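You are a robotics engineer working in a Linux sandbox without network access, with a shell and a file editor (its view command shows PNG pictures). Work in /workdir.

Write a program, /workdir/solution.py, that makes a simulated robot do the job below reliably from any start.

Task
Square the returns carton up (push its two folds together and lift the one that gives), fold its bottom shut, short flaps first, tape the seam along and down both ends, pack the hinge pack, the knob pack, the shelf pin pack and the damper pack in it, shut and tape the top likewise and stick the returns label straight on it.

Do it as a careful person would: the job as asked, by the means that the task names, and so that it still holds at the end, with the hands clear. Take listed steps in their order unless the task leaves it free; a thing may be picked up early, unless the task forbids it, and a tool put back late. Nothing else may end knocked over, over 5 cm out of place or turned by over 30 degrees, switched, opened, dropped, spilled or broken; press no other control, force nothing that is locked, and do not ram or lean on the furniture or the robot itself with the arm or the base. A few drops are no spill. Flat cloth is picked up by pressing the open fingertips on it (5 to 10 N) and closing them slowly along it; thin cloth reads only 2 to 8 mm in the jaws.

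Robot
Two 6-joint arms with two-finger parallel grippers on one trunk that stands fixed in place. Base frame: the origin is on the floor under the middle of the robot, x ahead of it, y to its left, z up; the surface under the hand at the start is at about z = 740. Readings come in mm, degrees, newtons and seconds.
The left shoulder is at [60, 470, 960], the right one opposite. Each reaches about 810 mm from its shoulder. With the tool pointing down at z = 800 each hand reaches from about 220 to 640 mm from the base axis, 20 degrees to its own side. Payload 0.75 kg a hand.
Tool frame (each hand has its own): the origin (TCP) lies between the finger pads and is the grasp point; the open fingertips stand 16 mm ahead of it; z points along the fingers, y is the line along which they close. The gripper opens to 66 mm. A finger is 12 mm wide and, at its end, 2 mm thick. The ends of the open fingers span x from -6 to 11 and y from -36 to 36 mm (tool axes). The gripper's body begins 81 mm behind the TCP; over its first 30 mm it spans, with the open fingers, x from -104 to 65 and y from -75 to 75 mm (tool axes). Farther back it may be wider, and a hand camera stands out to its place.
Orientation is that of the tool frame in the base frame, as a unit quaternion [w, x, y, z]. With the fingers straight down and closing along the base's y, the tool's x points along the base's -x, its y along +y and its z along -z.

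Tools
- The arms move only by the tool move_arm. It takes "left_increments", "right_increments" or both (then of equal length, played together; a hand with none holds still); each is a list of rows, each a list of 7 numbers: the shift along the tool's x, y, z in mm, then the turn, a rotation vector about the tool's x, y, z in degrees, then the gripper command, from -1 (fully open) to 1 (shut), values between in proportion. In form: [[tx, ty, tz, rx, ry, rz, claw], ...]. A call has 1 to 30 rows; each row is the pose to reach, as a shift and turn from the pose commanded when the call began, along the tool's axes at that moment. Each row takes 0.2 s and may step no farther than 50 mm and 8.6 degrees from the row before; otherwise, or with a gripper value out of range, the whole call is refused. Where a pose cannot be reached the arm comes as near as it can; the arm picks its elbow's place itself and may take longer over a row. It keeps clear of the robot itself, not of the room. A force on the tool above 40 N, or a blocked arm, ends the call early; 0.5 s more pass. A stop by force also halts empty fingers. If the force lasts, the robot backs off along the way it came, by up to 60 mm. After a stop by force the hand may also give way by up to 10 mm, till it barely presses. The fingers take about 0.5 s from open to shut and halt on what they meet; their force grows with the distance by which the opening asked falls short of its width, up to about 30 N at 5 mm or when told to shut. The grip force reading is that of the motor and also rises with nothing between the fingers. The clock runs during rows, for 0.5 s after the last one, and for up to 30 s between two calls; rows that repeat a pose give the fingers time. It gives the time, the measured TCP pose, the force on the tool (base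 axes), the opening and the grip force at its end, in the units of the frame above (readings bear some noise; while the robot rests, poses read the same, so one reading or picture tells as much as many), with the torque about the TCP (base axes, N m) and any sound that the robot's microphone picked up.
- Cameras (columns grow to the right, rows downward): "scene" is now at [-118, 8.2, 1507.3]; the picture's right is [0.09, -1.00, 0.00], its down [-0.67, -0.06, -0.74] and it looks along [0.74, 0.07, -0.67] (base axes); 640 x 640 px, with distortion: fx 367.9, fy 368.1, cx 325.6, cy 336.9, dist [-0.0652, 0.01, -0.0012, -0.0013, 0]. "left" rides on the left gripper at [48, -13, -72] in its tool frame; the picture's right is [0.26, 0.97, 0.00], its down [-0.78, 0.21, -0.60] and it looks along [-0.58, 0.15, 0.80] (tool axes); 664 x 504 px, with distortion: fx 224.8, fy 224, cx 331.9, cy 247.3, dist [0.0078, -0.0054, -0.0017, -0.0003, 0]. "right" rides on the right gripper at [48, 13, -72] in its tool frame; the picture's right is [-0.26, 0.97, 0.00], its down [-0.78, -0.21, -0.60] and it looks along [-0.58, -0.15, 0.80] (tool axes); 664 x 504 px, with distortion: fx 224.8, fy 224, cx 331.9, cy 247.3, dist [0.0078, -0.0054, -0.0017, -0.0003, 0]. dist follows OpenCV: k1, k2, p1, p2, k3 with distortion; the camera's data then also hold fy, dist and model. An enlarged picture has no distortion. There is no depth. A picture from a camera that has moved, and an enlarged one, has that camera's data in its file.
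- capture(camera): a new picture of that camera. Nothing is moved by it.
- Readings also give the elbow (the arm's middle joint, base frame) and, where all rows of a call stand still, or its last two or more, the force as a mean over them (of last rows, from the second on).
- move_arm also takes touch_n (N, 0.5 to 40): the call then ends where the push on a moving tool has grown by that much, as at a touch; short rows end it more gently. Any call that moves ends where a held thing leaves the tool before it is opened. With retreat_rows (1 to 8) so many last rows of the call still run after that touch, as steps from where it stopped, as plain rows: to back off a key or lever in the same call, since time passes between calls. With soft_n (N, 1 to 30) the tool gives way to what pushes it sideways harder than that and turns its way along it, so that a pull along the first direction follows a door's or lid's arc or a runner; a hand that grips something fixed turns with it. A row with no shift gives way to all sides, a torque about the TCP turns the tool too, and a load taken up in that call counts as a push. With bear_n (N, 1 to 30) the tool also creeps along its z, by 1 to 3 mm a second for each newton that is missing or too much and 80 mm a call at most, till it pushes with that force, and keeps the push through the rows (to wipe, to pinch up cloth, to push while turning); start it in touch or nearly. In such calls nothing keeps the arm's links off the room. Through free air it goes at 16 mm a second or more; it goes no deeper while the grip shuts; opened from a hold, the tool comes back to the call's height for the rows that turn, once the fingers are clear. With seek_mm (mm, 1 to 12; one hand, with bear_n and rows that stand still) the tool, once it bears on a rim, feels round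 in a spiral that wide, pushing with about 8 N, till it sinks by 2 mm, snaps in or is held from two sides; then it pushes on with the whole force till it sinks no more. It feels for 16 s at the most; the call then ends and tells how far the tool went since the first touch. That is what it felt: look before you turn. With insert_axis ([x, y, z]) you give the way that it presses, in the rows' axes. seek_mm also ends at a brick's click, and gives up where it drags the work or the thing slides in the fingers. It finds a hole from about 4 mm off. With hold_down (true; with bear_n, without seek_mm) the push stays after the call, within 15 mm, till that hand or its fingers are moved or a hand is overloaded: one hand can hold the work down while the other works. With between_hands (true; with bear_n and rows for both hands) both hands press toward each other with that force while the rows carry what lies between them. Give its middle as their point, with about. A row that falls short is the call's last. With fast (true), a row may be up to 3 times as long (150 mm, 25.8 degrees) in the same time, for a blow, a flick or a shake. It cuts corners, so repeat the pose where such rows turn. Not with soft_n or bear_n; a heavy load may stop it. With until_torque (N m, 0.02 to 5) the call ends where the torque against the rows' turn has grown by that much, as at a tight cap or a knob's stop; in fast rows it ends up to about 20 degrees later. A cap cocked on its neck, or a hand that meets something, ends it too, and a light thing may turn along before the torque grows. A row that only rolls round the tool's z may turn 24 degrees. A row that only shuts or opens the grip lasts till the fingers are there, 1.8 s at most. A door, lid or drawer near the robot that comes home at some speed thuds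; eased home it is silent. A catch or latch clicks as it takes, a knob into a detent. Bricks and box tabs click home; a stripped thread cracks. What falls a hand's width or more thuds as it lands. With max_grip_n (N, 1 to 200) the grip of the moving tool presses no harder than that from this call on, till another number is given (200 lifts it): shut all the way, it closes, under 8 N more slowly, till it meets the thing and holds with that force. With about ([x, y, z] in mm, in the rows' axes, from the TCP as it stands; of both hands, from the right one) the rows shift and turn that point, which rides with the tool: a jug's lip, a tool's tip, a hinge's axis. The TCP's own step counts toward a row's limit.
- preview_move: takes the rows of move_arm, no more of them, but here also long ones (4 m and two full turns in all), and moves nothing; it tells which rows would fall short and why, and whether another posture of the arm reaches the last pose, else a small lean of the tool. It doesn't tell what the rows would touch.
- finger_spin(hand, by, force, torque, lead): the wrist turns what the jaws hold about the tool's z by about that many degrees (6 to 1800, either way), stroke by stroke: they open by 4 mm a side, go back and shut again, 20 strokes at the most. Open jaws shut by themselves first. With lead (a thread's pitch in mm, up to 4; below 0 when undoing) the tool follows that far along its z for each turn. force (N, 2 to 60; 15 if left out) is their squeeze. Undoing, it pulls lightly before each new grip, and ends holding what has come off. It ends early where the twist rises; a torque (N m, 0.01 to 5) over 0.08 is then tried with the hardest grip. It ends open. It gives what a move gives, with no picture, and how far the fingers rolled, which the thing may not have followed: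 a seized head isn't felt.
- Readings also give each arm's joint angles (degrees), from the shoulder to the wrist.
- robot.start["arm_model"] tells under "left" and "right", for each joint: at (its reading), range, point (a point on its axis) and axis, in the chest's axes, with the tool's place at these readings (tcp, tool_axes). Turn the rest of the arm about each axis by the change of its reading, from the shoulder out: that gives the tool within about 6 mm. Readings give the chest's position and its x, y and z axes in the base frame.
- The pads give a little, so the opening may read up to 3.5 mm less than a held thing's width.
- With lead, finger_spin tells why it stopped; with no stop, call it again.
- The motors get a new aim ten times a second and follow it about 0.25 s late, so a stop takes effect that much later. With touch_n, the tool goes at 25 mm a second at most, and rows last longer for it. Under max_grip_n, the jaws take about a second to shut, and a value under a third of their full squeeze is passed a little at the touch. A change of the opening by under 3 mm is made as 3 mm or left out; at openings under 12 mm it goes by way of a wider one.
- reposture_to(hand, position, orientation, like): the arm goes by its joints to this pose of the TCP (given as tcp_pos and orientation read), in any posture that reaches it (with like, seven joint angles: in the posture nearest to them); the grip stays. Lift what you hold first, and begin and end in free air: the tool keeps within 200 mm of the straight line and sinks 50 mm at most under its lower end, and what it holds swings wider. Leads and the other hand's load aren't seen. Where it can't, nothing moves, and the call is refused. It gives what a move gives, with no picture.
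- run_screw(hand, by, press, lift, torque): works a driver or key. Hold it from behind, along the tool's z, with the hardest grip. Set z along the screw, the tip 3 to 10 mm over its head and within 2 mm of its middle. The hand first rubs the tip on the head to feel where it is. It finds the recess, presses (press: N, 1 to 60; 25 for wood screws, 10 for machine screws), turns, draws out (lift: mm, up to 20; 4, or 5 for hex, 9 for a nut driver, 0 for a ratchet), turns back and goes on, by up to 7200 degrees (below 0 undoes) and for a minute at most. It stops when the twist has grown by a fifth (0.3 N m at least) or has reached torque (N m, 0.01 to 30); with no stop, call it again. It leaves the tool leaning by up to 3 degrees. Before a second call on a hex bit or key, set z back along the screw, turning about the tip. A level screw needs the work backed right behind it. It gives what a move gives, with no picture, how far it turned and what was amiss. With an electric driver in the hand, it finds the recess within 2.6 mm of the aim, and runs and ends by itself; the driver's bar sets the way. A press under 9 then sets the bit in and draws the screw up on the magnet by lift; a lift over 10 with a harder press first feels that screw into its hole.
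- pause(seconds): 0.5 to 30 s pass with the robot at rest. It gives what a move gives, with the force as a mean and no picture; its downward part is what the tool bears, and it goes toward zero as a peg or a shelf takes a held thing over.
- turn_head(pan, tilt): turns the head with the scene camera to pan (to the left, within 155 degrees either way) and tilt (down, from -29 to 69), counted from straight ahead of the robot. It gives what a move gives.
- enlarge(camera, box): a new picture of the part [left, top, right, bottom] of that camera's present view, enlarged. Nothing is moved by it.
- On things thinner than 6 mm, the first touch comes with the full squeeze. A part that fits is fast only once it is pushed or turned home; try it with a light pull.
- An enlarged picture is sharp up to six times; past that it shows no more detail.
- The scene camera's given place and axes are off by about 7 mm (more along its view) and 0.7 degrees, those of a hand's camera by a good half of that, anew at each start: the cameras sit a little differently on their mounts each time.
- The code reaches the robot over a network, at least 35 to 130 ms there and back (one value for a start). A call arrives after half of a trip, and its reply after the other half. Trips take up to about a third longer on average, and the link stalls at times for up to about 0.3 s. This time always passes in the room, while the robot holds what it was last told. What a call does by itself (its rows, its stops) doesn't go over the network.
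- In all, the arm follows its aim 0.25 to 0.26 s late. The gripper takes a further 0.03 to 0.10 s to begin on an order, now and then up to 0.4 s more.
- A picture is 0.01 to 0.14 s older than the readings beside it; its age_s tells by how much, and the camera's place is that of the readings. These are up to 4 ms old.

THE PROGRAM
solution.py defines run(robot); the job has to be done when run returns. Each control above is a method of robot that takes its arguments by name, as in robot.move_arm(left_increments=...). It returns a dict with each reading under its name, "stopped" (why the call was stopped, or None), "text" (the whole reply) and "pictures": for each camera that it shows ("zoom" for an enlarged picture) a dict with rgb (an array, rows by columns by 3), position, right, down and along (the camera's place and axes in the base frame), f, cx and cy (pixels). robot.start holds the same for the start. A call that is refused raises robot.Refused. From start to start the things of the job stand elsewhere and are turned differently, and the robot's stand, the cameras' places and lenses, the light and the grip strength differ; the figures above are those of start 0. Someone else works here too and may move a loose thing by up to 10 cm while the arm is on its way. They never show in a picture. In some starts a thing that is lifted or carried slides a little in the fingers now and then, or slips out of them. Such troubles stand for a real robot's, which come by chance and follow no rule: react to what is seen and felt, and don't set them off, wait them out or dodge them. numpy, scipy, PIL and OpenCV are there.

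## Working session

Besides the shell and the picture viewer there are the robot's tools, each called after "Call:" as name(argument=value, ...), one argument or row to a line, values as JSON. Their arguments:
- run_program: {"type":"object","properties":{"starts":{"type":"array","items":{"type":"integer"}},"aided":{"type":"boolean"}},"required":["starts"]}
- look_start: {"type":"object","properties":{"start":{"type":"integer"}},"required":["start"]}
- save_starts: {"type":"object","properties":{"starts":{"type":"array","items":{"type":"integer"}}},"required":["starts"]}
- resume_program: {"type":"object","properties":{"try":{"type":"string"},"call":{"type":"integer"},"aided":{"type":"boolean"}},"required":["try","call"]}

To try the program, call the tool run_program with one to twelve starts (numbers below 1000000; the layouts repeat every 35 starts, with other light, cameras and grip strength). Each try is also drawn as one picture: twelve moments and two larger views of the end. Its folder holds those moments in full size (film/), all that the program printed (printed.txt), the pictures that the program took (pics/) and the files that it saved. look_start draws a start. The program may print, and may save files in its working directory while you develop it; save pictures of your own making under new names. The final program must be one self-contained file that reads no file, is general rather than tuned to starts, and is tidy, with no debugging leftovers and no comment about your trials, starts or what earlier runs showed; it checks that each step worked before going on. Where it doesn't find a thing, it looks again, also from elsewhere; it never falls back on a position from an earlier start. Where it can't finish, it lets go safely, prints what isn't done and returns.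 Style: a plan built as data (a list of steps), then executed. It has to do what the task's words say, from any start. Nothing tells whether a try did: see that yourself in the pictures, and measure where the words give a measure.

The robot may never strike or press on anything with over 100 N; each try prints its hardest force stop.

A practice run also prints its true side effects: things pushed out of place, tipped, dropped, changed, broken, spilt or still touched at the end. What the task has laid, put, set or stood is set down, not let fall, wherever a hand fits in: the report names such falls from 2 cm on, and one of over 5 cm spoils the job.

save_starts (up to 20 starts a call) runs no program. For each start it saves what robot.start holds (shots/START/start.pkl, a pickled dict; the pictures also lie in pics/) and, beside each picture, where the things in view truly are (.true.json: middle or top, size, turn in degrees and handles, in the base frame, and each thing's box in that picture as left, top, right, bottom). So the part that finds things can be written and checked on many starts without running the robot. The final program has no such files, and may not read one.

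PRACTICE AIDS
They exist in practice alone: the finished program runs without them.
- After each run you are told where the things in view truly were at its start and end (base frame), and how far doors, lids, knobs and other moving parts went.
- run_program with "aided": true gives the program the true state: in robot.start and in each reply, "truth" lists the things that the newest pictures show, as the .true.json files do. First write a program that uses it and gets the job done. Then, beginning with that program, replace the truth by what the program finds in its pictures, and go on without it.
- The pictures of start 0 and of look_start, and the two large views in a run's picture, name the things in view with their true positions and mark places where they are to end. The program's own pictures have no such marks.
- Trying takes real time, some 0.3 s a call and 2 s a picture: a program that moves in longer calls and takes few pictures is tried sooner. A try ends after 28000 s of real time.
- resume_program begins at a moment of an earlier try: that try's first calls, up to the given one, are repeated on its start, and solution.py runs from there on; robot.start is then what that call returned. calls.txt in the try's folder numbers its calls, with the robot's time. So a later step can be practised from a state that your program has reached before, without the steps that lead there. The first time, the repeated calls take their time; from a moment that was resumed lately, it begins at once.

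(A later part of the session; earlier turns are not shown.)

```bash
cd /workdir && cat prog/40_rig.py prog/50_job.py dev/harness.py build.py
```

```text
# ----------------------------------------------------------------- the robot

class Rig:
    """Moves the two arms through true poses and takes pictures with true camera poses."""

    def __init__(self, robot):
        self.robot = robot
        self.arms = {hand: Arm(hand) for hand in HANDS}
        self.left, self.right = self.arms["left"], self.arms["right"]
        self.obstacles = dict(FURNITURE)
        self.head_error = np.zeros(6)
        self.overview = None  # the last whole view of the scene camera
        self.balance = {}
        self.heard = ""  # the sounds since this was last emptied
        self.chance = np.random.default_rng(0)
        self.read(robot.start)
        for arm in self.arms.values():
            arm.goal = arm.aim = arm.joints

    def call(self, control, **arguments):
        reply = getattr(self.robot, control)(**arguments)
        self.read(reply)
        self.heard += str(reply.get("heard", ""))
        return reply

    def read(self, reply):
        if "left_tcp_pos" not in reply:
            return
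        self.readings = {key: value for key, value in reply.items() if key != "pictures"}
        for hand, arm in self.arms.items():
            rough = np.delete(reply[hand + "_joint angles"], 2)
            told = Pose(reply[hand + "_tcp_pos"], Rotation.from_quat(np.roll(reply[hand + "_orientation"], -1)).as_matrix())
            finer = [q for q in arm.nominal_postures(told) if np.abs(q - rough).max() < .5]
            arm.joints = (finer[0] + rough) / 2 if finer else rough

    def width(self, hand):
        return self.readings[hand + "_gripper_width"]

    # Moving

    def relax(self, hand):
        """Aims an arm at where it is, so that it presses on nothing and its aim is known exactly."""
        arm = self.arms[hand]
        arm.goal, arm.effort, arm.drift = arm.joints, np.zeros(6), np.zeros(6)
        arm.aim = arm.joints - arm.lag(arm.joints, arm.drift)
        pose = arm.nominal(arm.aim)
        try:
            self.call("reposture_to", hand=hand, position=pose.p.tolist(), like=np.insert(arm.aim, 2, 0).tolist(),
                      orientation=np.roll(Rotation.from_matrix(pose.R).as_quat(), 1).tolist())
        except self.robot.Refused:
            arm.aim = arm.joints

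    def play(self, rows, opening=None, **options):
        """Sends rows of motor aims to the arms, whose fingers go evenly to `opening` meanwhile.

        Raises Trouble if the robot stops short.
        """
        arguments = {}
        for hand, aims in rows.items():
            arm = self.arms[hand]
            steps = [arm.nominal(arm.aim).inverse @ arm.nominal(aim) for aim in aims]
            widths = np.linspace(arm.opening, arm.opening if opening is None else opening, len(aims) + 1)[1:]
            arm.opening = widths[-1]
            arguments[hand + "_increments"] = [np.r_[step.p, turn_of(step.R), 1 - 2 * width / OPEN].tolist()
                                               for step, width in zip(steps, widths)]
        reply = self.call("move_arm", **arguments, **options)
        reason = reply["stopped"] or next((key for key in reply if "out of reach" in key), None)
        for hand, aims in rows.items():
            self.arms[hand].aim = aims[-1]
        if reason:
            for hand in HANDS:
                self.relax(hand)
            raise Trouble(f"a move ended early ({reason})")

    def move(self, speed=150, dwell=0, opening=None, **paths):
        """Takes one or both hands through waypoints, in step with each other.

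        A waypoint is a Pose or a Press, reached on a straight line, or a posture, reached by the joints.
        """
        paths = {hand: path if isinstance(path, list) else [path] for hand, path in paths.items()}
        states = {hand: [np.r_[self.arms[hand].goal, self.arms[hand].effort]] for hand in paths}
        for k in range(max(map(len, paths.values()))):
            legs = {hand: self.leg(self.arms[hand], states[hand][-1], path[min(k, len(path) - 1)])
                    for hand, path in paths.items()}
            shares = np.linspace(0, 1, max(map(len, legs.values())))[1:]
            for hand, leg in legs.items():
                states[hand] += list(resample(leg, np.linspace(0, 1, len(leg)), shares))
        states = {hand: np.array(way) for hand, way in states.items()}
        clock = np.r_[0, np.cumsum(np.max([self.rows_for(self.arms[hand], way, speed)
                                           for hand, way in states.items()], axis=0))]
        calls = int(clock[-1] / (26 - dwell)) + 1
        for k in range(calls):
            times = clock[-1] / calls * (k + eased(clock[-1] / calls))
            rows = {hand: [self.aim_for(self.arms[hand], state) for state in resample(way, clock, times)]
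                    for hand, way in states.items()}
            self.play({hand: aims + aims[-1:] * dwell * (k == calls - 1) for hand, aims in rows.items()}, opening)

    @staticmethod
    def leg(arm, state, waypoint):
        """Postures and pressing torques, side by side, from a state to a waypoint."""
        if isinstance(waypoint, np.ndarray):
            way = np.linspace(state[:6], waypoint, int(np.abs(waypoint - state[:6]).max() / 2) + 2)
        else:
            way = arm.track(state[:6], [waypoint.pose if isinstance(waypoint, Press) else waypoint])
        effort = arm.torques(way[-1], waypoint.force, waypoint.at) if isinstance(waypoint, Press) else np.zeros(6)
        return np.hstack([way, np.linspace(state[6:], effort, len(way))])

    @staticmethod
    def rows_for(arm, states, speed):
        """How many rows of 0.2 s each step between states is to take."""
        aims = states[:, :6] + states[:, 6:] / STIFFNESS
        places, _, links = arm.chain(aims)
        turned = norm(turn_of(links[-1][:-1].transpose(0, 2, 1) @ links[-1][1:]))
        return np.max([norm(np.diff(places[-1], axis=0)) / min(speed / 5, 32), turned / min(speed / 12, 6.2),
                       np.abs(np.diff(aims, axis=0)).max(1) / 12], axis=0) + 1e-6

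    @staticmethod
    def aim_for(arm, state):
        """The motor aim that brings the joints to a state against weight and friction."""
        arm.drift = np.clip(arm.drift + np.clip((state[:6] - arm.goal) / .15, -1.2, 1.2), -1, 1)
        arm.goal, arm.effort = state[:6], state[6:]
        aim = arm.goal - arm.lag(arm.goal, arm.drift) + arm.effort / STIFFNESS
        return np.clip(aim, LIMITS[:, 0] + .5, LIMITS[:, 1] - .5)

    def grip(self, force=200, **openings):
        """Sets the opening of one or both hands."""
        for hand, opening in openings.items():
            self.arms[hand].opening = opening
        self.play({hand: [self.arms[hand].aim] * 3 for hand in openings}, max_grip_n=force)

    # Keeping clear

    def clearance(self, hand, postures, ignore=(), opening=None):
        """For each posture, the least distance of the arm from the obstacles and from the other arm."""
        centres, radii = self.arms[hand].balls(postures, opening)
        gaps = [box_distance(box, centres) for name, boxes in self.obstacles.items() if name not in ignore
                for box in boxes]
        for other in self.arms.values():
            if other.name != hand and other.name not in ignore:
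                others, other_radii = other.balls(other.goal)
                gaps.append((norm(centres[:, :, None] - others[0]) - other_radii).min(-1) - 10)
        return (np.min(gaps, axis=0) - radii).min(-1)

    def way_is_clear(self, hand, corners, margin=28):
        """Whether a way through postures keeps a margin, or near its ends as much as they have."""
        way = np.vstack([np.linspace(a, b, int(np.abs(b - a).max() / 3) + 2) for a, b in zip(corners, corners[1:])])
        centres = self.arms[hand].balls(way)[0]
        gone = np.r_[0, np.cumsum(norm(np.diff(centres, axis=0)).max(1))]
        gaps = self.clearance(hand, way)
        needed = np.minimum(gaps[0] - 2 + .15 * gone, gaps[-1] - 2 + .15 * (gone[-1] - gone))
        return np.all(gaps > np.minimum(needed, margin))

    def route(self, hand, end):
        """Postures that lead an arm clear of everything to the posture `end`."""
        arm = self.arms[hand]

        def raised(q, height):
            above = arm.postures(arm.pose_at(q) + height * Z)
            near = [p for p in above if np.abs(p - q).max() < 70]
            return near[0] if near else np.clip(q - vec(0, height / 8, 0, 0, 0, 0), *(LIMITS + (4, -4)).T)

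        start = arm.goal
        vias = [[]] + [[raised(start, height), raised(end, height)] for height in (50, 100, 170, 250)]
        for spread in np.repeat((10, 20, 30, 45), 50):
            pair = [q + self.chance.normal(size=6) * spread * vec(.8, .7, .7, 1, 1, 1) - vec(.4, .6, 0, 0, 0, 0) * spread
                    for q in (start, end)]
            vias.append([np.clip(q, *(LIMITS + (4, -4)).T) for q in pair])
        for via in vias:
            if self.way_is_clear(hand, [start, *via, end]):
                return [*via, end]
        raise Unreachable(f"the {hand} arm has no clear way to {arm.pose_at(end).p.round()}")

    def posture_for(self, hand, poses):
        """A posture at the first pose from which the arm can go on through the others."""
        arm = self.arms[hand]
        poses = [pose.pose if isinstance(pose, Press) else pose for pose in poses]
        for q in sorted(arm.postures(poses[0]), key=lambda q: abs(q[3]) + .3 * np.abs(q - arm.goal).max()):
            try:
                arm.track(q, poses[1:])
                return q
            except Unreachable:
                continue
        raise Unreachable(f"the {hand} hand cannot work at {poses[-1].p.round()}")

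    def travel(self, hand, goal, then=()):
        """Takes a hand through free air to a posture, or to a pose from which it can follow `then`."""
        end = goal if isinstance(goal, np.ndarray) else self.posture_for(hand, [goal, *then])
        if np.abs(end - self.arms[hand].goal).max() > .05:
            self.move(speed=200, **{hand: self.route(hand, end)})

    # Looking

    def look(self, camera="scene", at=None, span=500):
        """A new view; with `at`, of the scene camera enlarged to show `span` mm around that place."""
        if at is None:
            view = View(self.call("capture", camera=camera)["pictures"][camera], self.balance.get(camera))
        else:
            whole = self.overview
            size = len(whole.value)
            half = min(span / 2 * whole.lens[0, 0] / (whole.pose.inverse @ at)[2], size / 2)
            middle = np.clip(whole.pixels(at), half, size - half)
            box = [int(edge) for edge in np.r_[middle - half, middle + half]]
            view = View(self.call("enlarge", camera=camera, box=box)["pictures"]["zoom"], whole.balance)
        if camera == "scene":
            view.pose = view.told.nudged(self.head_error)
            self.overview = view if at is None else self.overview
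        elif self.arms[camera].camera:
            view.pose = self.arms[camera].pose @ self.arms[camera].camera
        return view


def resample(rows, times, new_times):
    return np.column_stack([np.interp(new_times, times, column) for column in np.transpose(rows)])


def eased(rows):
    """Shares of a way that takes this many rows at full speed, with a gentle start and stop."""
    speeds = np.r_[.5, np.ones(int(np.ceil(max(rows - 1.3, 0)))), .55, .25]
    return np.cumsum(speeds) / speeds.sum()
# ------------------------------------------------------------------- the job

class Job:
    """The robot and what is known of the things on the table."""

    def __init__(self, robot):
        self.rig = Rig(robot)
        self.places = {}

    def note(self, name, pose):
        self.places[name] = pose
        self.rig.obstacles[name] = [(pose @ Pose(middle), size) for middle, size in BULKS[name]]

# ======================================================= development harness
import base64, builtins, json, os, pickle, sys, time, traceback, types, zlib
from PIL import Image
np.set_printoptions(precision=1, suppress=True, linewidth=220)
_mod = types.ModuleType('sol'); sys.modules['sol'] = _mod
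for _n, _c in list(globals().items()):
    if isinstance(_c, type) and _c.__module__ == Pose.__module__ and _n != 'Pose':
        _c.__module__ = 'sol'; setattr(_mod, _n, _c)
Pose.__module__ = 'sol'; _mod.Pose = Pose
Rig.__getstate__ = lambda s: {k: v for k, v in s.__dict__.items() if k != 'robot'}
View.__getstate__ = lambda s: {**{k: v for k, v in s.__dict__.items() if k in ('told', 'pose', 'lens', 'distortion', 'balance')}, 'value': np.zeros((len(s.value), 0))}
Rig.heard = ''
def log(*a):
    with open('log.txt', 'a') as f: builtins.print(*a, file=f)
class Spy:
    def __init__(s, robot, n=0):
        s.robot, s.n, s.start, s.Refused, s.t = robot, n, robot.start, robot.Refused, robot.start.get('t', 0)
        s.truth = {t['name']: t for t in robot.start.get('truth', [])}; s.picture = None; s.keep = False
    def __getattr__(s, name):
        def call(**k):
            s.n += 1
            try: r = getattr(s.robot, name)(**k)
            except s.robot.Refused as e:
                log(f'#{s.n} REFUSED {name}: {str(e)[:200]}'); raise
            s.t = r.get('t', s.t)
            if 'truth' in r: s.truth = {**s.truth, **{t['name']: t for t in r['truth']}}; s.fresh = [t['name'] for t in r['truth']]
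            extra = [l for l in r['text'].split('\n') if l.strip() and not l.startswith(('t:', 'left_', 'right_', 'chest', 'head pan', 'right joints', 'left joints', 'stops so far'))]
            if extra and name not in ('capture', 'enlarge', 'turn_head'): log(f'#{s.n} {name}:', *[e[:200] for e in extra])
            for p in (r.get('pictures') or {}).values(): s.picture = p
            with open('calls.pkl', 'ab') as f: pickle.dump((s.n, name, k, {a: b for a, b in r.items() if a != 'pictures' or s.keep}), f)
            return r
        return call
def true_carton(T):
    """pose (z toward the carton's top) and corner angle"""
    g = lambda n: T.get('returns carton' + n)
    pts = {}
    for w, d in (('front', (0, -1)), ('back', (0, 1)), ('left', (-1, 0)), ('right', (1, 0))):
        for e, u in (('top', 1), ('bottom', -1)):
            if g(f' {w} {e} flap'): pts[(d[0] * 121.8, d[1] * 86.8, u * (50.5 if d[1] else 46.9))] = g(f' {w} {e} flap')['pivot']
        t = g('' if w == 'front' else f' {w} wall')
        if t: pts[(d[0] * 121.8, d[1] * 86.8, 0)] = t['centre']
    if len(pts) < 4: return None
    A = np.array(list(pts)) * (-1, 1, 1); B = np.array(list(pts.values()), float)
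    R = Rotation.align_vectors(B - B.mean(0), A - A.mean(0))[0].as_matrix()
    return Pose(B.mean(0) - R @ A.mean(0), R)
def tr(*names):
    T = SPY.truth
    log('    T', *[f"{''.join(w[:2] if w in('back',) else w[0] for w in k.split()[2:4])}={t['now']:.0f}" for k, t in sorted(T.items(), key=lambda kv: kv[0].split()[::-1]) if 'now' in t and abs(t['now']) > 2.5 and k in SPY.fresh and 'right wall' not in k and 'back wall' not in k],
        *[f"| {k.split()[-2][:3]}{k.split()[-1][:3]} {np.array(t['centre']).astype(int)} y{t['yaw']:.0f} t{t['tilt']:.0f}" for k, t in T.items() if k in ('returns carton',) + names])
def st(note='', hands=HANDS):
    out = []
    for h in ([hands] if isinstance(hands, str) else hands):
        a = RIG.arms[h]
        out.append(f"{h[0]} {a.pose.p.round().astype(int)} e{(a.pose.p - a.target.p)} q{np.round(a.joints - a.goal, 1)} F{np.round(RIG.readings[h + '_ft_force']).astype(int)} w{RIG.width(h)}")
    log(f'#{SPY.n} t{SPY.t:.0f} {note}:', ' ; '.join(out))
def pic(name, at=None, span=500, camera='scene'):
    if at is not None and RIG.overview is None: RIG.look()
    v = RIG.look(camera, None if at is None else np.array(at, float), span)
    Image.fromarray(v.rgb).save(name + '.png'); pickle.dump((SPY.picture, v.pose, RIG.arms, SPY.truth), open(name + '.pkl', 'wb'))
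    return v
def mark(name):
    os.makedirs('marks', exist_ok=True); pickle.dump((SPY.n, JOB), open(f'mark_{name}.pkl', 'wb')); log(f'== mark {name} #{SPY.n} t{SPY.t:.0f}')
_leg = Rig.leg
def _checked_leg(arm, state, waypoint):
    way = _leg(arm, state, waypoint); c, r = arm.balls(way[:, :6])
    for name, boxes in RIG.obstacles.items():
        g = min([(box_distance(b, c) - r).min() for b in boxes], default=99)
        if g < (-5 if name == 'table' else 2) and name != 'carton': log(f'    !! #{SPY.n + 1} {arm.name} near {name}: {g:.0f}')
    return way
Rig.leg = staticmethod(_checked_leg)
_move = Rig.move
def _checked_move(s, *a, **k):
    out = _move(s, *a, **k); (c, r), (d, e) = s.left.balls(s.left.goal), s.right.balls(s.right.goal)
    g = (norm(c[0][:, None] - d[0]) - r[:, None] - e).min()
    if g < 5: log(f'    !! #{SPY.n} arms {g:.0f} apart')
    return out
Rig.move = _checked_move
KNOWN = {'left': [.45, .4, -.35, -3.0, .45, -1.5, 0, -2, 1.7, .2, 0, -.45], 'right': [.4, -.35, .3, -1.9, 1.6, -1.3, 5.5, 1, -1.7, -.2, -.1, .4]}
def run(robot):
    global SPY, JOB, RIG
    if STATE:
        n, JOB = pickle.loads(zlib.decompress(base64.b64decode(STATE))); SPY = Spy(robot, n); JOB.rig.robot = SPY; JOB.rig.read(robot.start)
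    else:
        SPY = Spy(robot); JOB = Job(SPY)
    RIG = JOB.rig
    try: experiment(JOB, RIG)
    except Exception:
        log(traceback.format_exc()[-1500:])
        try: pic('fail'); tr()
        except Exception: pass
def strain(arm, q):
    places, ax, links = arm.chain(q)
    t = sum(w * np.cross(ax[1], places[k] + links[k] @ p - places[1])[2] for k, p, w in LINK_WEIGHTS) / 1000
    return -t + (arm.torques(q, -arm.load[0] * Z, arm.load[1])[1] if arm.load else 0)
"""build.py            -> final solution
   build.py EXP [RUN[:start] MARK] -> development solution"""
import sys,glob,base64,zlib,pickletools
src='\n\n'.join(open(f).read() for f in sorted(glob.glob('/workdir/prog/*.py')))
if len(sys.argv)>1:
    state=None
    if len(sys.argv)>2:
        r=sys.argv[2].split(':'); d=glob.glob(f'/workdir/runs/{int(r[0]):03d}_start'+(r[1] if len(r)>1 else '*'))[0]
        raw=open(f'{d}/mark_{sys.argv[3]}.pkl','rb').read(); state=base64.b64encode(zlib.compress(raw))
        print('try',d.split('/')[-1],'call',next(a for o,a,_ in pickletools.genops(raw) if o.name.startswith('BININT')))
    src+=open('/workdir/dev/harness.py').read()+f'\nSTATE={state!r}\n'+''.join(open(f'/workdir/dev/{e}.py').read() for e in sys.argv[1].split('+'))
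compile(src,'solution.py','exec')
open('/workdir/solution.py','w').write(src)
```

```bash
cd /workdir && cat dev/c0.py && for f in s1 f1 f5 k2; do echo "#### $f"; cat dev/$f.py; done
```

```text
DOWN = axes(-Z, y=Y)
def begin(job, rig):
    for h in HANDS:
        rig.arms[h].error = np.array(KNOWN[h]); rig.relax(h)
    st('relaxed')
    rig.move(speed=250, left=REST, right=REST); st('rest')
    rig.call('turn_head', pan=-10, tilt=52); pic('start')
    P = lambda n, a=0: Pose(SPY.truth[n]['centre'], turn((SPY.truth[n]['yaw'] + a) * Z))
    job.note('tape gun', P('red tape gun') @ Pose((141.5, -50, 0))); job.note('label', P('returns label', 90))
    for n in PACKS: job.note(n, P(n))
def gun_hold(lean, x=-182):
    return placing((3, 0, 4), (x, 31.5, -8), np.diag([-1., 1, -1]) @ turn(-lean * Y))
def true_hold(rig, hold):
    g = SPY.truth['red tape gun']; hand = rig.right.pose
    def f(x):
        G = hand @ hold.nudged(x).inverse
        return np.r_[G @ vec(-141.5, 50, 0) - g['centre'], G @ vec(-235, 32, 0) - g['handles'][0], 2 * (np.degrees(np.arccos(G.R[2, 2])) - g['tilt']), x / vec(4, 2, 4, 3, 30, 5)]
    x = least_squares(f, np.zeros(6)).x; log('   hold change', x); return hold.nudged(x) if norm(f(x)[:6]) < 15 else hold
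def upright(yaw):
    P = true_carton({k: SPY.truth[k] for k in SPY.fresh})
    return Pose(P.p, turn((wrap(P.yaw - yaw, 180) + yaw) * Z))
def standing(): return upright(-90)
def along_x(): return upright(0)
def on_flap(C, d, a, r=55, gap=0, most=64, F=None):
    half, z = (120, 46.9) if abs(d[0]) else (85, 50.5); b = min(a, most)
    P = C @ placing(TIP, d * (half - r * sin(a) + (3.6 + gap) * cos(a)) + Z * (z + r * cos(a) + (3.6 + gap) * sin(a)), axes(-d * cos(b) - Z * sin(b), x=Z * cos(b) - d * sin(b)))
    return P if F is None else Press(P, -F * C.R @ (d * cos(a) + Z * sin(a)))
GUN_BALLS = np.array([(0, 0, z, 15) for z in (-15, 0, 15)] + [(-30, 15, z, 22) for z in (-9, 9)] + [(*(ROLL_AT + 28 * vec(cos(a), sin(a), 0)), 30) for a in range(0, 360, 60)] + [(x, 33, 0, 19) for x in range(-280, -160, 28)])
def carry_gun(rig, hold): rig.right.carried = np.column_stack([hold.inverse @ GUN_BALLS[:, :3], GUN_BALLS[:, 3]])
def roller(C, hold, x, z, th, F=None):
    P = C @ Pose((x, 0, z), axes(-Y, x=cos(th) * X - sin(th) * Z)) @ hold
    return P if F is None else Press(P, C.R @ np.asarray(F, float), hold.inverse.p)
def gun_now(C, hold):
    h = true_hold(RIG, hold); G = C.inverse @ RIG.right.pose @ h.inverse
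    log('   roller', G.p, 'th', angle_of(G.R[0, 0], -G.R[2, 0]).round(1), 'n', np.degrees(G.R[:, 2]), *[k for k in SPY.fresh if 'carton' not in k and 'pack' not in k and 'label' not in k and 'gun' not in k])
def gun_hold(lean, x=-182):
    return placing((3, 0, 4), (x, 31.5, -8), np.diag([1., -1, -1]) @ turn(lean * Y))
ENDS = dict(left=-1, right=1)
def from_end(s, pitch, roll=0):
    up = vec(-s * sin(pitch), 0, cos(pitch))
    return axes(vec(-s * cos(pitch), 0, -sin(pitch)), x=up * cos(roll) - Y * sin(roll)), Y * cos(roll) + up * sin(roll)
def fork(C, s, x, u, z, roll=0, finger=-1, pitch=36):
    R, o = from_end(s, pitch, roll)
    return C @ placing(TIP, vec(s * x, 85 - u, 50.5 + z) - finger * 34 * o, R)
def both(rig, f, **k): rig.move(**{h: f(s) for h, s in ENDS.items()}, **k)
def fork(C, s, x, u, z, roll=0, w=66, F=0, pitch=31):
    R, o = from_end(s, pitch, roll); finger = TIP - R.T @ o * (w / 2 + 1)
    return Press(C @ placing(finger, vec(s * x, 85 - u, 50.5 + z), R), -F * Z, finger)
def on_long(C, s, a, gap=0, F=0, r=60):
    R = turn(-45 * (s > 0) * np.interp(a, (20, 90), (1, .3)) * Z) @ from_end(s, 45)[0]; d = -s * Y
    return Press(C @ placing(TIP, d * (85 - r * sin(a) + (6 + gap) * cos(a)) + Z * (50.5 + r * cos(a) + (6 + gap) * sin(a)), R), -F * C.R @ (d * cos(a) + Z * sin(a)))
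def on_long(C, s, a, gap=0, F=0, r=62):
    R = turn(-45 * (s > 0) * np.interp(a, (20, 90), (1, .3)) * Z) @ from_end(s, 42, 180)[0]; d = -s * Y
    return Press(C @ placing(TIP, s * 6 * X + d * (85 - r * sin(a) + (6 + gap) * cos(a)) + Z * (50.5 + r * cos(a) + (6 + gap) * sin(a)), R), -F * C.R @ (d * cos(a) + Z * sin(a)))
def fork(C, s, x, u, z, roll=0, w=66, F=0, pitch=31, side=1):
    R, o = from_end(s, pitch, roll * side); finger = TIP - side * R.T @ o * (w / 2 + 1)
    return Press(C @ placing(finger, vec(s * x, side * (85 - u), 50.5 + z), R), -F * Z, finger)
def do_fork(rig, C, side, show):
    f = lambda s, *a, **k: fork(C, s, *a, side=side, **k)
    rig.grip(force=10, left=66, right=66)
    both(rig, lambda s: [f(s, 175, 52, 45), f(s, 135, 52, 45), f(s, 102, 52, 30)], speed=100)
    both(rig, lambda s: [f(s, 95, 52, 12, F=3), f(s, 92, 52, 0, F=12)], speed=50); show('b1')
    both(rig, lambda s: [f(s, 92, 52, -r / 40, r, F=12) for r in range(15, 91, 15)], speed=80); show('b2')
    both(rig, lambda s: f(s, 92, 52, -2.3, 90, 30, F=12), speed=12, opening=30); rig.call('pause', seconds=8); show('b3')
    both(rig, lambda s: f(s, 92, 52, -2.3, 90, 66, F=12), speed=15, opening=66); tr()
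    both(rig, lambda s: [f(s, 92, 52, -2, 75, F=12), f(s, 92, 52, -1.5, 60, F=12), f(s, 92, 52, 0, 60), f(s, 135, 52, 12, 60), f(s, 175, 52, 35, 60)], speed=80); show('b4')
def at_corner(C, s, gap=0, F=0, z=15, pitch=25):
    d = s * vec(cos(40), -sin(40), 0)
    return Press(C @ placing(TIP, s * vec(123.6 - 33 * sin(40), -88.6 + 33 * cos(40), 0) + z * Z + (gap + 2) * d, axes(-d * cos(pitch) - Z * sin(pitch), x=-Z)), -F * C.R @ d)
def carton_box(rig, C, up=110):
    low = C.p[2] - TABLE; rig.obstacles['carton'] = [(C @ Pose((0, 0, (up - low) / 2)), (250, 180, up + low))]
def shove(rig, C, D):
    carton_box(rig, C); rig.grip(left=66, right=66)
    for h, s in ENDS.items(): rig.travel(h, at_corner(C, s, 50).pose, [at_corner(C.toward(D, k / 6), s) for k in range(7)])
    both(rig, lambda s: [at_corner(C, s, 0, 3)], speed=60)
    both(rig, lambda s: [at_corner(C.toward(D, k / 6), s, 0, 3) for k in range(1, 7)], speed=100)
    both(rig, lambda s: [at_corner(D, s, 50)], speed=80); carton_box(rig, D)
def do_tape(job, rig, C, tag):
    carton_box(rig, C); rig.grip(left=66, right=44)
    held = C @ placing(TIP, (-70, 0, 54.1), axes(X * sin(32) - Z * cos(32), x=-X))
    gun = home = job.places['tape gun']
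    hold = gun_hold(28); p = gun @ hold
    rig.travel('right', p + 80 * Z, [p]); rig.move(speed=80, dwell=1, right=p)
    del rig.obstacles['tape gun']; rig.grip(right=0); rig.right.load = (4, hold.inverse @ vec(-120, 50, 0))
    rig.move(speed=80, dwell=3, right=p + 120 * Z)
    rig.grip(force=15, right=0); rig.call('pause', seconds=1); rig.grip(right=0); pic(tag + '0', gun @ HANDLE_AT + 120 * Z, 400); hold = true_hold(rig, gun_hold(48)); carry_gun(rig, hold)
    rig.travel('left', held + 75 * Z, [held]); rig.move(speed=60, left=Press(held, -16 * Z)); st('hold'); tr()
    R = lambda *a: roller(C, hold, *a)
    rig.travel('right', R(180, 30, 90), [R(0, 66, 75), R(-136, 0, 38)]); pic(tag + '1'); hold = true_hold(rig, hold); carry_gun(rig, hold); job.hold = hold; mark(tag + 'gun')
    rig.move(right=R(165, -2, 92)); rig.move(speed=50, right=R(135.6, -2, 92, -5 * X))
    rig.move(speed=40, right=[R(135.6, 50, 92, -5 * X), R(120, 66, 88, -2 * Z)])
    rig.move(speed=40, right=[R(100, 66.1, 86, -7 * Z), R(30, 66.1, 86, -7 * Z)]); tr(); gun_now(C, hold)
    side = C @ placing(TIP, (-40, 64, 54.1), axes(-vec(-.5, .87, 1.05), x=Z))
    rig.move(speed=60, left=[rig.left.target, rig.left.target + 50 * Z - 20 * C.R[:, 0]]); tr()
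    rig.grip(left=0); rig.travel('left', side + 50 * Z, [side]); rig.move(speed=60, left=Press(side, -16 * Z)); st('side', 'left'); tr()
    rig.move(speed=50, right=[R(-60, 66.1, 62, -6 * Z), R(-112, 66.1, 42, -5 * Z)])
    rig.move(speed=30, right=[R(-140, 66.1, 38, -5 * Z), R(-138, 40, 36), R(-135.6, 34, 35, 5 * X)])
    rig.move(speed=40, right=R(-135.6, -8, 35, 6 * X)); tr(); gun_now(C, hold); pic(tag + '2', C.p, 450); mark(tag + 'down')
    rig.move(speed=40, right=[R(-123.6 - max(12, 29 * sin(th - 24.4)), -8, th, 6 * X) for th in (45, 53, 62)]); log('tilted')
    rig.move(speed=40, right=R(-180, -8, 62)); log('off'); rig.move(speed=40, right=R(-180, 60, 62)); log('up'); rig.move(right=R(-160, 120, 62)); pic(tag + '3', C.p, 450)
    rig.move(left=[rig.left.target, rig.left.target + 60 * Z + 40 * C.R[:, 1]]); carton_box(rig, C, 56)
    p = home @ gun_hold(35); rig.travel('right', p + 110 * Z, [p])
    rig.move(speed=50, right=[p + 45 * Z, p]); st('down', 'right'); pic(tag + '4', home @ HANDLE_AT, 400); rig.right.load = None; rig.right.carried = np.zeros((0, 4)); rig.move(right=p); rig.grip(right=44); rig.move(right=p + 90 * Z); job.note('tape gun', home); tr('red tape gun')
    mark(tag + 'taped')
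def clamp(C, s, gap=0, F=0, z=-15, y=0):
    pitch = 18 * C.R[2, 2]
    return Press(C @ placing(TIP, (s * (123.6 + gap), y, z), from_end(s, pitch)[0]), -s * F * C.R[:, 0])
def at_corner(C, s, gap=0, F=0, z=15, pitch=25):
    b = 25; d = s * vec(cos(b), -sin(b), 0)
    return Press(C @ placing(TIP, s * vec(123.6 - 33 * sin(b), -88.6 + 33 * cos(b), 0) + z * Z + (gap + 2) * d, axes(-d * cos(pitch) - Z * sin(pitch), x=-Z)), -F * s * C.R @ vec(cos(35), -sin(35), 0))
def seen(E, name='s'):
    pic(name, E.p, 480)
    if 'Fake' in globals(): return E
    C = upright(E.yaw); log('  seen', C.p, round(C.yaw, 1)); tr()
    return C if abs(C.p[2] - E.p[2]) < 9 else E
_true_hold = true_hold
def true_hold(rig, hold): return hold if 'Fake' in globals() else _true_hold(rig, hold)
def roller(C, hold, x, z, th, F=(0, 0, 0)):
    G = Pose((x, 0, z), axes(-Y, x=cos(th) * X - sin(th) * Z)); grip = hold @ vec(3, 0, 4)
    M = np.cross(grip, G.R.T @ F)[2] / 1000 - .004 * np.cross(vec(-120, 50, 0) - grip, G.R[2])[2]
    give = np.sign(M) * max(abs(M) - .65, 0) * 9
    return Press(C @ G @ hold.swung(-give * Z, grip), C.R @ np.asarray(F, float), hold.inverse.p)
def lab():
    log('   label', *[f"{k}={v}" for k, v in SPY.truth['returns label'].items() if k not in ('name', 'box', 'size')], [k for k in SPY.fresh if 'label' in k])
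def clamp(C, s, gap=0, F=0, z=-18):
    e = C.R[:, 0]
    R = C.R @ from_end(s, 16 * C.R[2, 2])[0] if s > 0 else axes(e * cos(18) - Z * sin(18), x=-Z)
    return Press(placing(TIP, C @ vec(s * (124.5 + gap), 0, z), R), -s * F * e)
#### s1
def experiment(job, rig):
    begin(job, rig)
    c = SPY.truth['returns carton']; e = turn(c['yaw'] * Z) @ X; f = np.cross(Z, e)
    o = vec(*c['centre'][:2], TABLE) - 120 * e
    RR = axes(-Z, x=e); RL = lambda lean: axes(e * sin(lean) - Z * cos(lean), x=-e)
    def fork(a): return placing(TIP, o + e * (240 + 8 + 170 * cos(a)) + Z * (170 * sin(a) - 4), RR)
    def push(a): return min(16, 300 * (240 + 170 * cos(a)) / (240 * 170 * sin(a)))
    now = lambda: 180 - SPY.truth['returns carton back wall']['now']
    rig.grip(right=50, left=40)
    stop = placing(TIP, o - 5 * e + 1.2 * Z, RL(23))
    rig.travel('left', stop - 12 * e + 40 * Z); rig.travel('right', fork(2) + 18 * e + 40 * Z)
    rig.move(speed=80, left=[stop - 12 * e, stop], right=[fork(2) + 18 * e, fork(2)]); mid = o + 120 * e + 80 * Z
    for A, speed, dwell in (([2], 50, 2), ([4, 7, 12], 15, 0), ([18, 22, 26, 30, 35, 42, 50, 62], 50, 0)):
      rig.move(speed=speed, dwell=dwell, left=[Press(stop, .8 * push(a) * e) for a in A], right=[Press(fork(a), -push(a) * e) for a in A]); st(A[-1]); tr()
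    if now() < 40: return
    wall = lambda a: placing(TIP, o + 55 * Z + e * (51.4 * cos(a) / sin(a) - 6), RL(60))
    rig.move(speed=80, left=stop - 10 * e + 5 * Z, right=fork(62)); st('rest'); tr(); pic('b0', mid, 500)
    rig.move(left=[wall(90), wall(62)]); st('wall'); tr()
    mark('wall')
    for k, top in enumerate((90, 100, 106, 112)):
        A = np.linspace(now(), top, 5)
        rig.move(speed=70, left=[Press(wall(a), 1.4 * push(a) * e) for a in A], right=[Press(fork(a), -1.4 * push(a) * e) for a in A]); st(A[-1]); tr(); pic(f'b{k+1}', mid, 500)
        A = np.linspace(top, top - 22, 4)
        rig.move(speed=70, left=[wall(a) - 6 * e for a in A], right=[fork(a) + 3 * e for a in A]); st('back'); tr()
        if now() > 88: break
    rig.call('pause', seconds=15); tr(); pic('b8', mid, 500)
    mark('square')
#### f1
def experiment(job, rig):
    pic('s')
    c = SPY.truth['returns carton']; e = turn(c['yaw'] * Z) @ X; f = np.cross(Z, e)
    C = Pose(vec(*c['centre'][:2], lying_level(90)), axes(-f, x=e))
    def hand(C, s, gap=0): return C @ placing(TIP, (s * (123.6 + gap), 26, 10), axes(-s * X, x=Z))
    rig.grip(right=0)
    rig.move(left=rig.left.target - 20 * e + 60 * Z); rig.grip(left=66); rig.move(left=hand(C, -1, 20)); tr()
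    rig.move(right=[placing(TIP, C @ vec(126, 68, 10), axes(-e - Z, x=-f)), hand(C, 1)]); rig.grip(right=66); tr(); pic('b0', C.p, 550)
    def carry(Cs, F=9, **k): rig.move(left=[Press(hand(c, -1), F * c.R[:, 0]) for c in Cs], right=[Press(hand(c, 1), -F * c.R[:, 0]) for c in Cs], **k)
    rig.move(speed=50, left=hand(C, -1)); carry([C], dwell=2); st('clamp'); tr(); mark('clamp')
    Cs = [Pose(vec(*(C.p[:2] + vec(-55, 10) * a / 90), TABLE + 88.6 * cos(a) + 137 * sin(a) + 12), turn(-a * e) @ C.R) for a in range(0, 91, 10)]
    carry(Cs[:5], speed=100); st('half'); tr(); pic('b1', C.p, 550)
    carry(Cs[5:], speed=100); U = Cs[-1] - 11 * Z; carry([U], speed=40); st('down'); tr(); pic('b2', C.p, 550); job.U = U; mark('held')
    rig.move(speed=40, left=[hand(U, -1), hand(U, -1, 50)], right=[hand(U, 1), hand(U, 1, 50)]); tr(); pic('b3', C.p, 550); mark('free')
#### f5
def experiment(job, rig):
    pic('s')
    c = SPY.truth['returns carton']; e = turn(c['yaw'] * Z) @ X; f = np.cross(Z, e)
    C = Pose(vec(*c['centre'][:2], lying_level(90)), axes(-f, x=e))
    def hand(C, s, a=0, gap=0, r=48, y=0):
        b = min(a, 78)
        return C @ placing(TIP, (s * (120 - r * sin(a) + (3.6 + gap) * cos(a)), y, 46.9 + r * cos(a) + (3.6 + gap) * sin(a)), axes(-s * X * cos(b) - Z * sin(b), x=Z * cos(b) - s * X * sin(b)))
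    def push(C, s, a, F): return Press(hand(C, s, a), F * C.R @ vec(-s * cos(a), 0, -sin(a)))
    rig.grip(right=0)
    rig.move(left=rig.left.target - 20 * e + 60 * Z); rig.grip(left=66); rig.move(left=hand(C, -1, 0, 20, y=26)); tr()
    rig.move(right=[placing(TIP, C @ vec(126, 68, 10), axes(-e - Z, x=-f)), hand(C, 1, r=-37, y=26)]); rig.grip(right=66); tr()
    C = C + 26 * Z
    rig.move(speed=60, right=hand(C, 1, 0, 2)); tr(); pic('b0', C.p, 550)
    def carry(Cs, **k): rig.move(left=[push(c, -1, 7, 5) for c in Cs], right=[push(c, 1, 7, 5) for c in Cs], **k)
    rig.move(speed=50, left=hand(C, -1)); carry([C], dwell=2); st('clamp'); tr(); mark('clamp')
    Cs = [Pose(vec(*(C.p[:2] + vec(-55, 10) * a / 90), TABLE + 88.6 * cos(a) + 137 * sin(a) + 8), turn(-a * e) @ C.R) @ Pose(26 * Y) for a in range(0, 91, 10)]
    carry(Cs[:5], speed=100); st('half'); tr(); pic('b1', C.p, 550)
    carry(Cs[5:], speed=100); U = Cs[-1] - 8 * Z; carry([U], speed=40); st('down'); tr(); pic('b2', C.p, 550); job.U = U; mark('held')
    for A in ([15, 25], [35, 45], [55, 65]):
        rig.move(speed=70, left=[push(U, -1, a, 7) for a in A], right=[push(U, 1, a, 7) for a in A]); st(A[-1]); tr()
    A = (45, 20); rig.move(left=[hand(U, -1, a) for a in A], right=[hand(U, 1, a) for a in A]); tr(); mark('creased')
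    a0 = 20
    for k, top in enumerate((90, 105, 120, 135, 150)):
        U = standing(); A = np.linspace(a0, top, 6)
        rig.move(left=hand(U, -1, a0), right=hand(U, 1, a0))
        rig.move(speed=70, dwell=1, left=[push(U, -1, a, 5 * (a > a0 + 20)) for a in A], right=[push(U, 1, a, 5 * (a > a0 + 20)) for a in A]); st(top); tr(); pic(f'c{k}', U.p + 50 * Z, 500)
        reached = SPY.truth['returns carton right bottom flap']['now']
        a0 = top * .4; A = np.linspace(top, a0, 5)
        rig.move(speed=70, left=[hand(U, -1, a) for a in A], right=[hand(U, 1, a) for a in A]); tr(); mark(f'k{k}')
        if reached < top - 12: break
#### k2
def experiment(job, rig):
    pic('s'); C = standing(); log(C.p, C.yaw); tr()
    if abs(C.p[2] - 876) > 9: C = Pose((414, -53, 876), turn(-82 * Z))
    def show(k, p=True):
        st(k); tr()
        if p: pic(k, C.p + 60 * Z, 420)
    do_fork(rig, C, -1, show); mark('near')
    if abs(standing().p[2] - 876) < 9: C = standing()
    both(rig, lambda s: [fork(C, s, 175, 85, 60, 0), fork(C, s, 175, 52, 60, 90), C @ placing(TIP, (s * 170, 0, 150), from_end(s, 42, 170)[0])]); rig.grip(left=0, right=0)
    both(rig, lambda s: [on_long(C + 50 * Z + s * 150 * C.R[:, 0], s, 42, 15), on_long(C + 50 * Z, s, 42, 15), on_long(C, s, 42, 15)]); show('b5')
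    both(rig, lambda s: on_long(C, s, 42, F=1.5), speed=50); tr()
    for k, A in enumerate(([50, 58], [66, 74, 82, 90])):
        both(rig, lambda s: [on_long(C, s, a, F=3.5) for a in A], speed=60); show(f'c{k}')
    rig.call('pause', seconds=6)
    both(rig, lambda s: [on_long(C, s, a) for a in (75, 60, 45)] + [on_long(C + 40 * Z, s, 40)], speed=80); show('c3'); mark('creased')
    if abs(standing().p[2] - 876) < 9: C = standing()
    both(rig, lambda s: [at_corner(C, s, 50, z=150), at_corner(C, s, 50)]); rig.grip(left=66, right=66)
    D = Pose((405, -165, C.p[2]), turn(-40 * Z))
    both(rig, lambda s: [at_corner(C, s, 0, 3)], speed=50); show('c4')
    both(rig, lambda s: [at_corner(C.toward(D, k / 6), s, 0, 3) for k in range(1, 7)], speed=100); show('c5')
    both(rig, lambda s: [at_corner(D, s, 40)], speed=50); show('c6'); mark('turned'); log(along_x().p, along_x().yaw)
```

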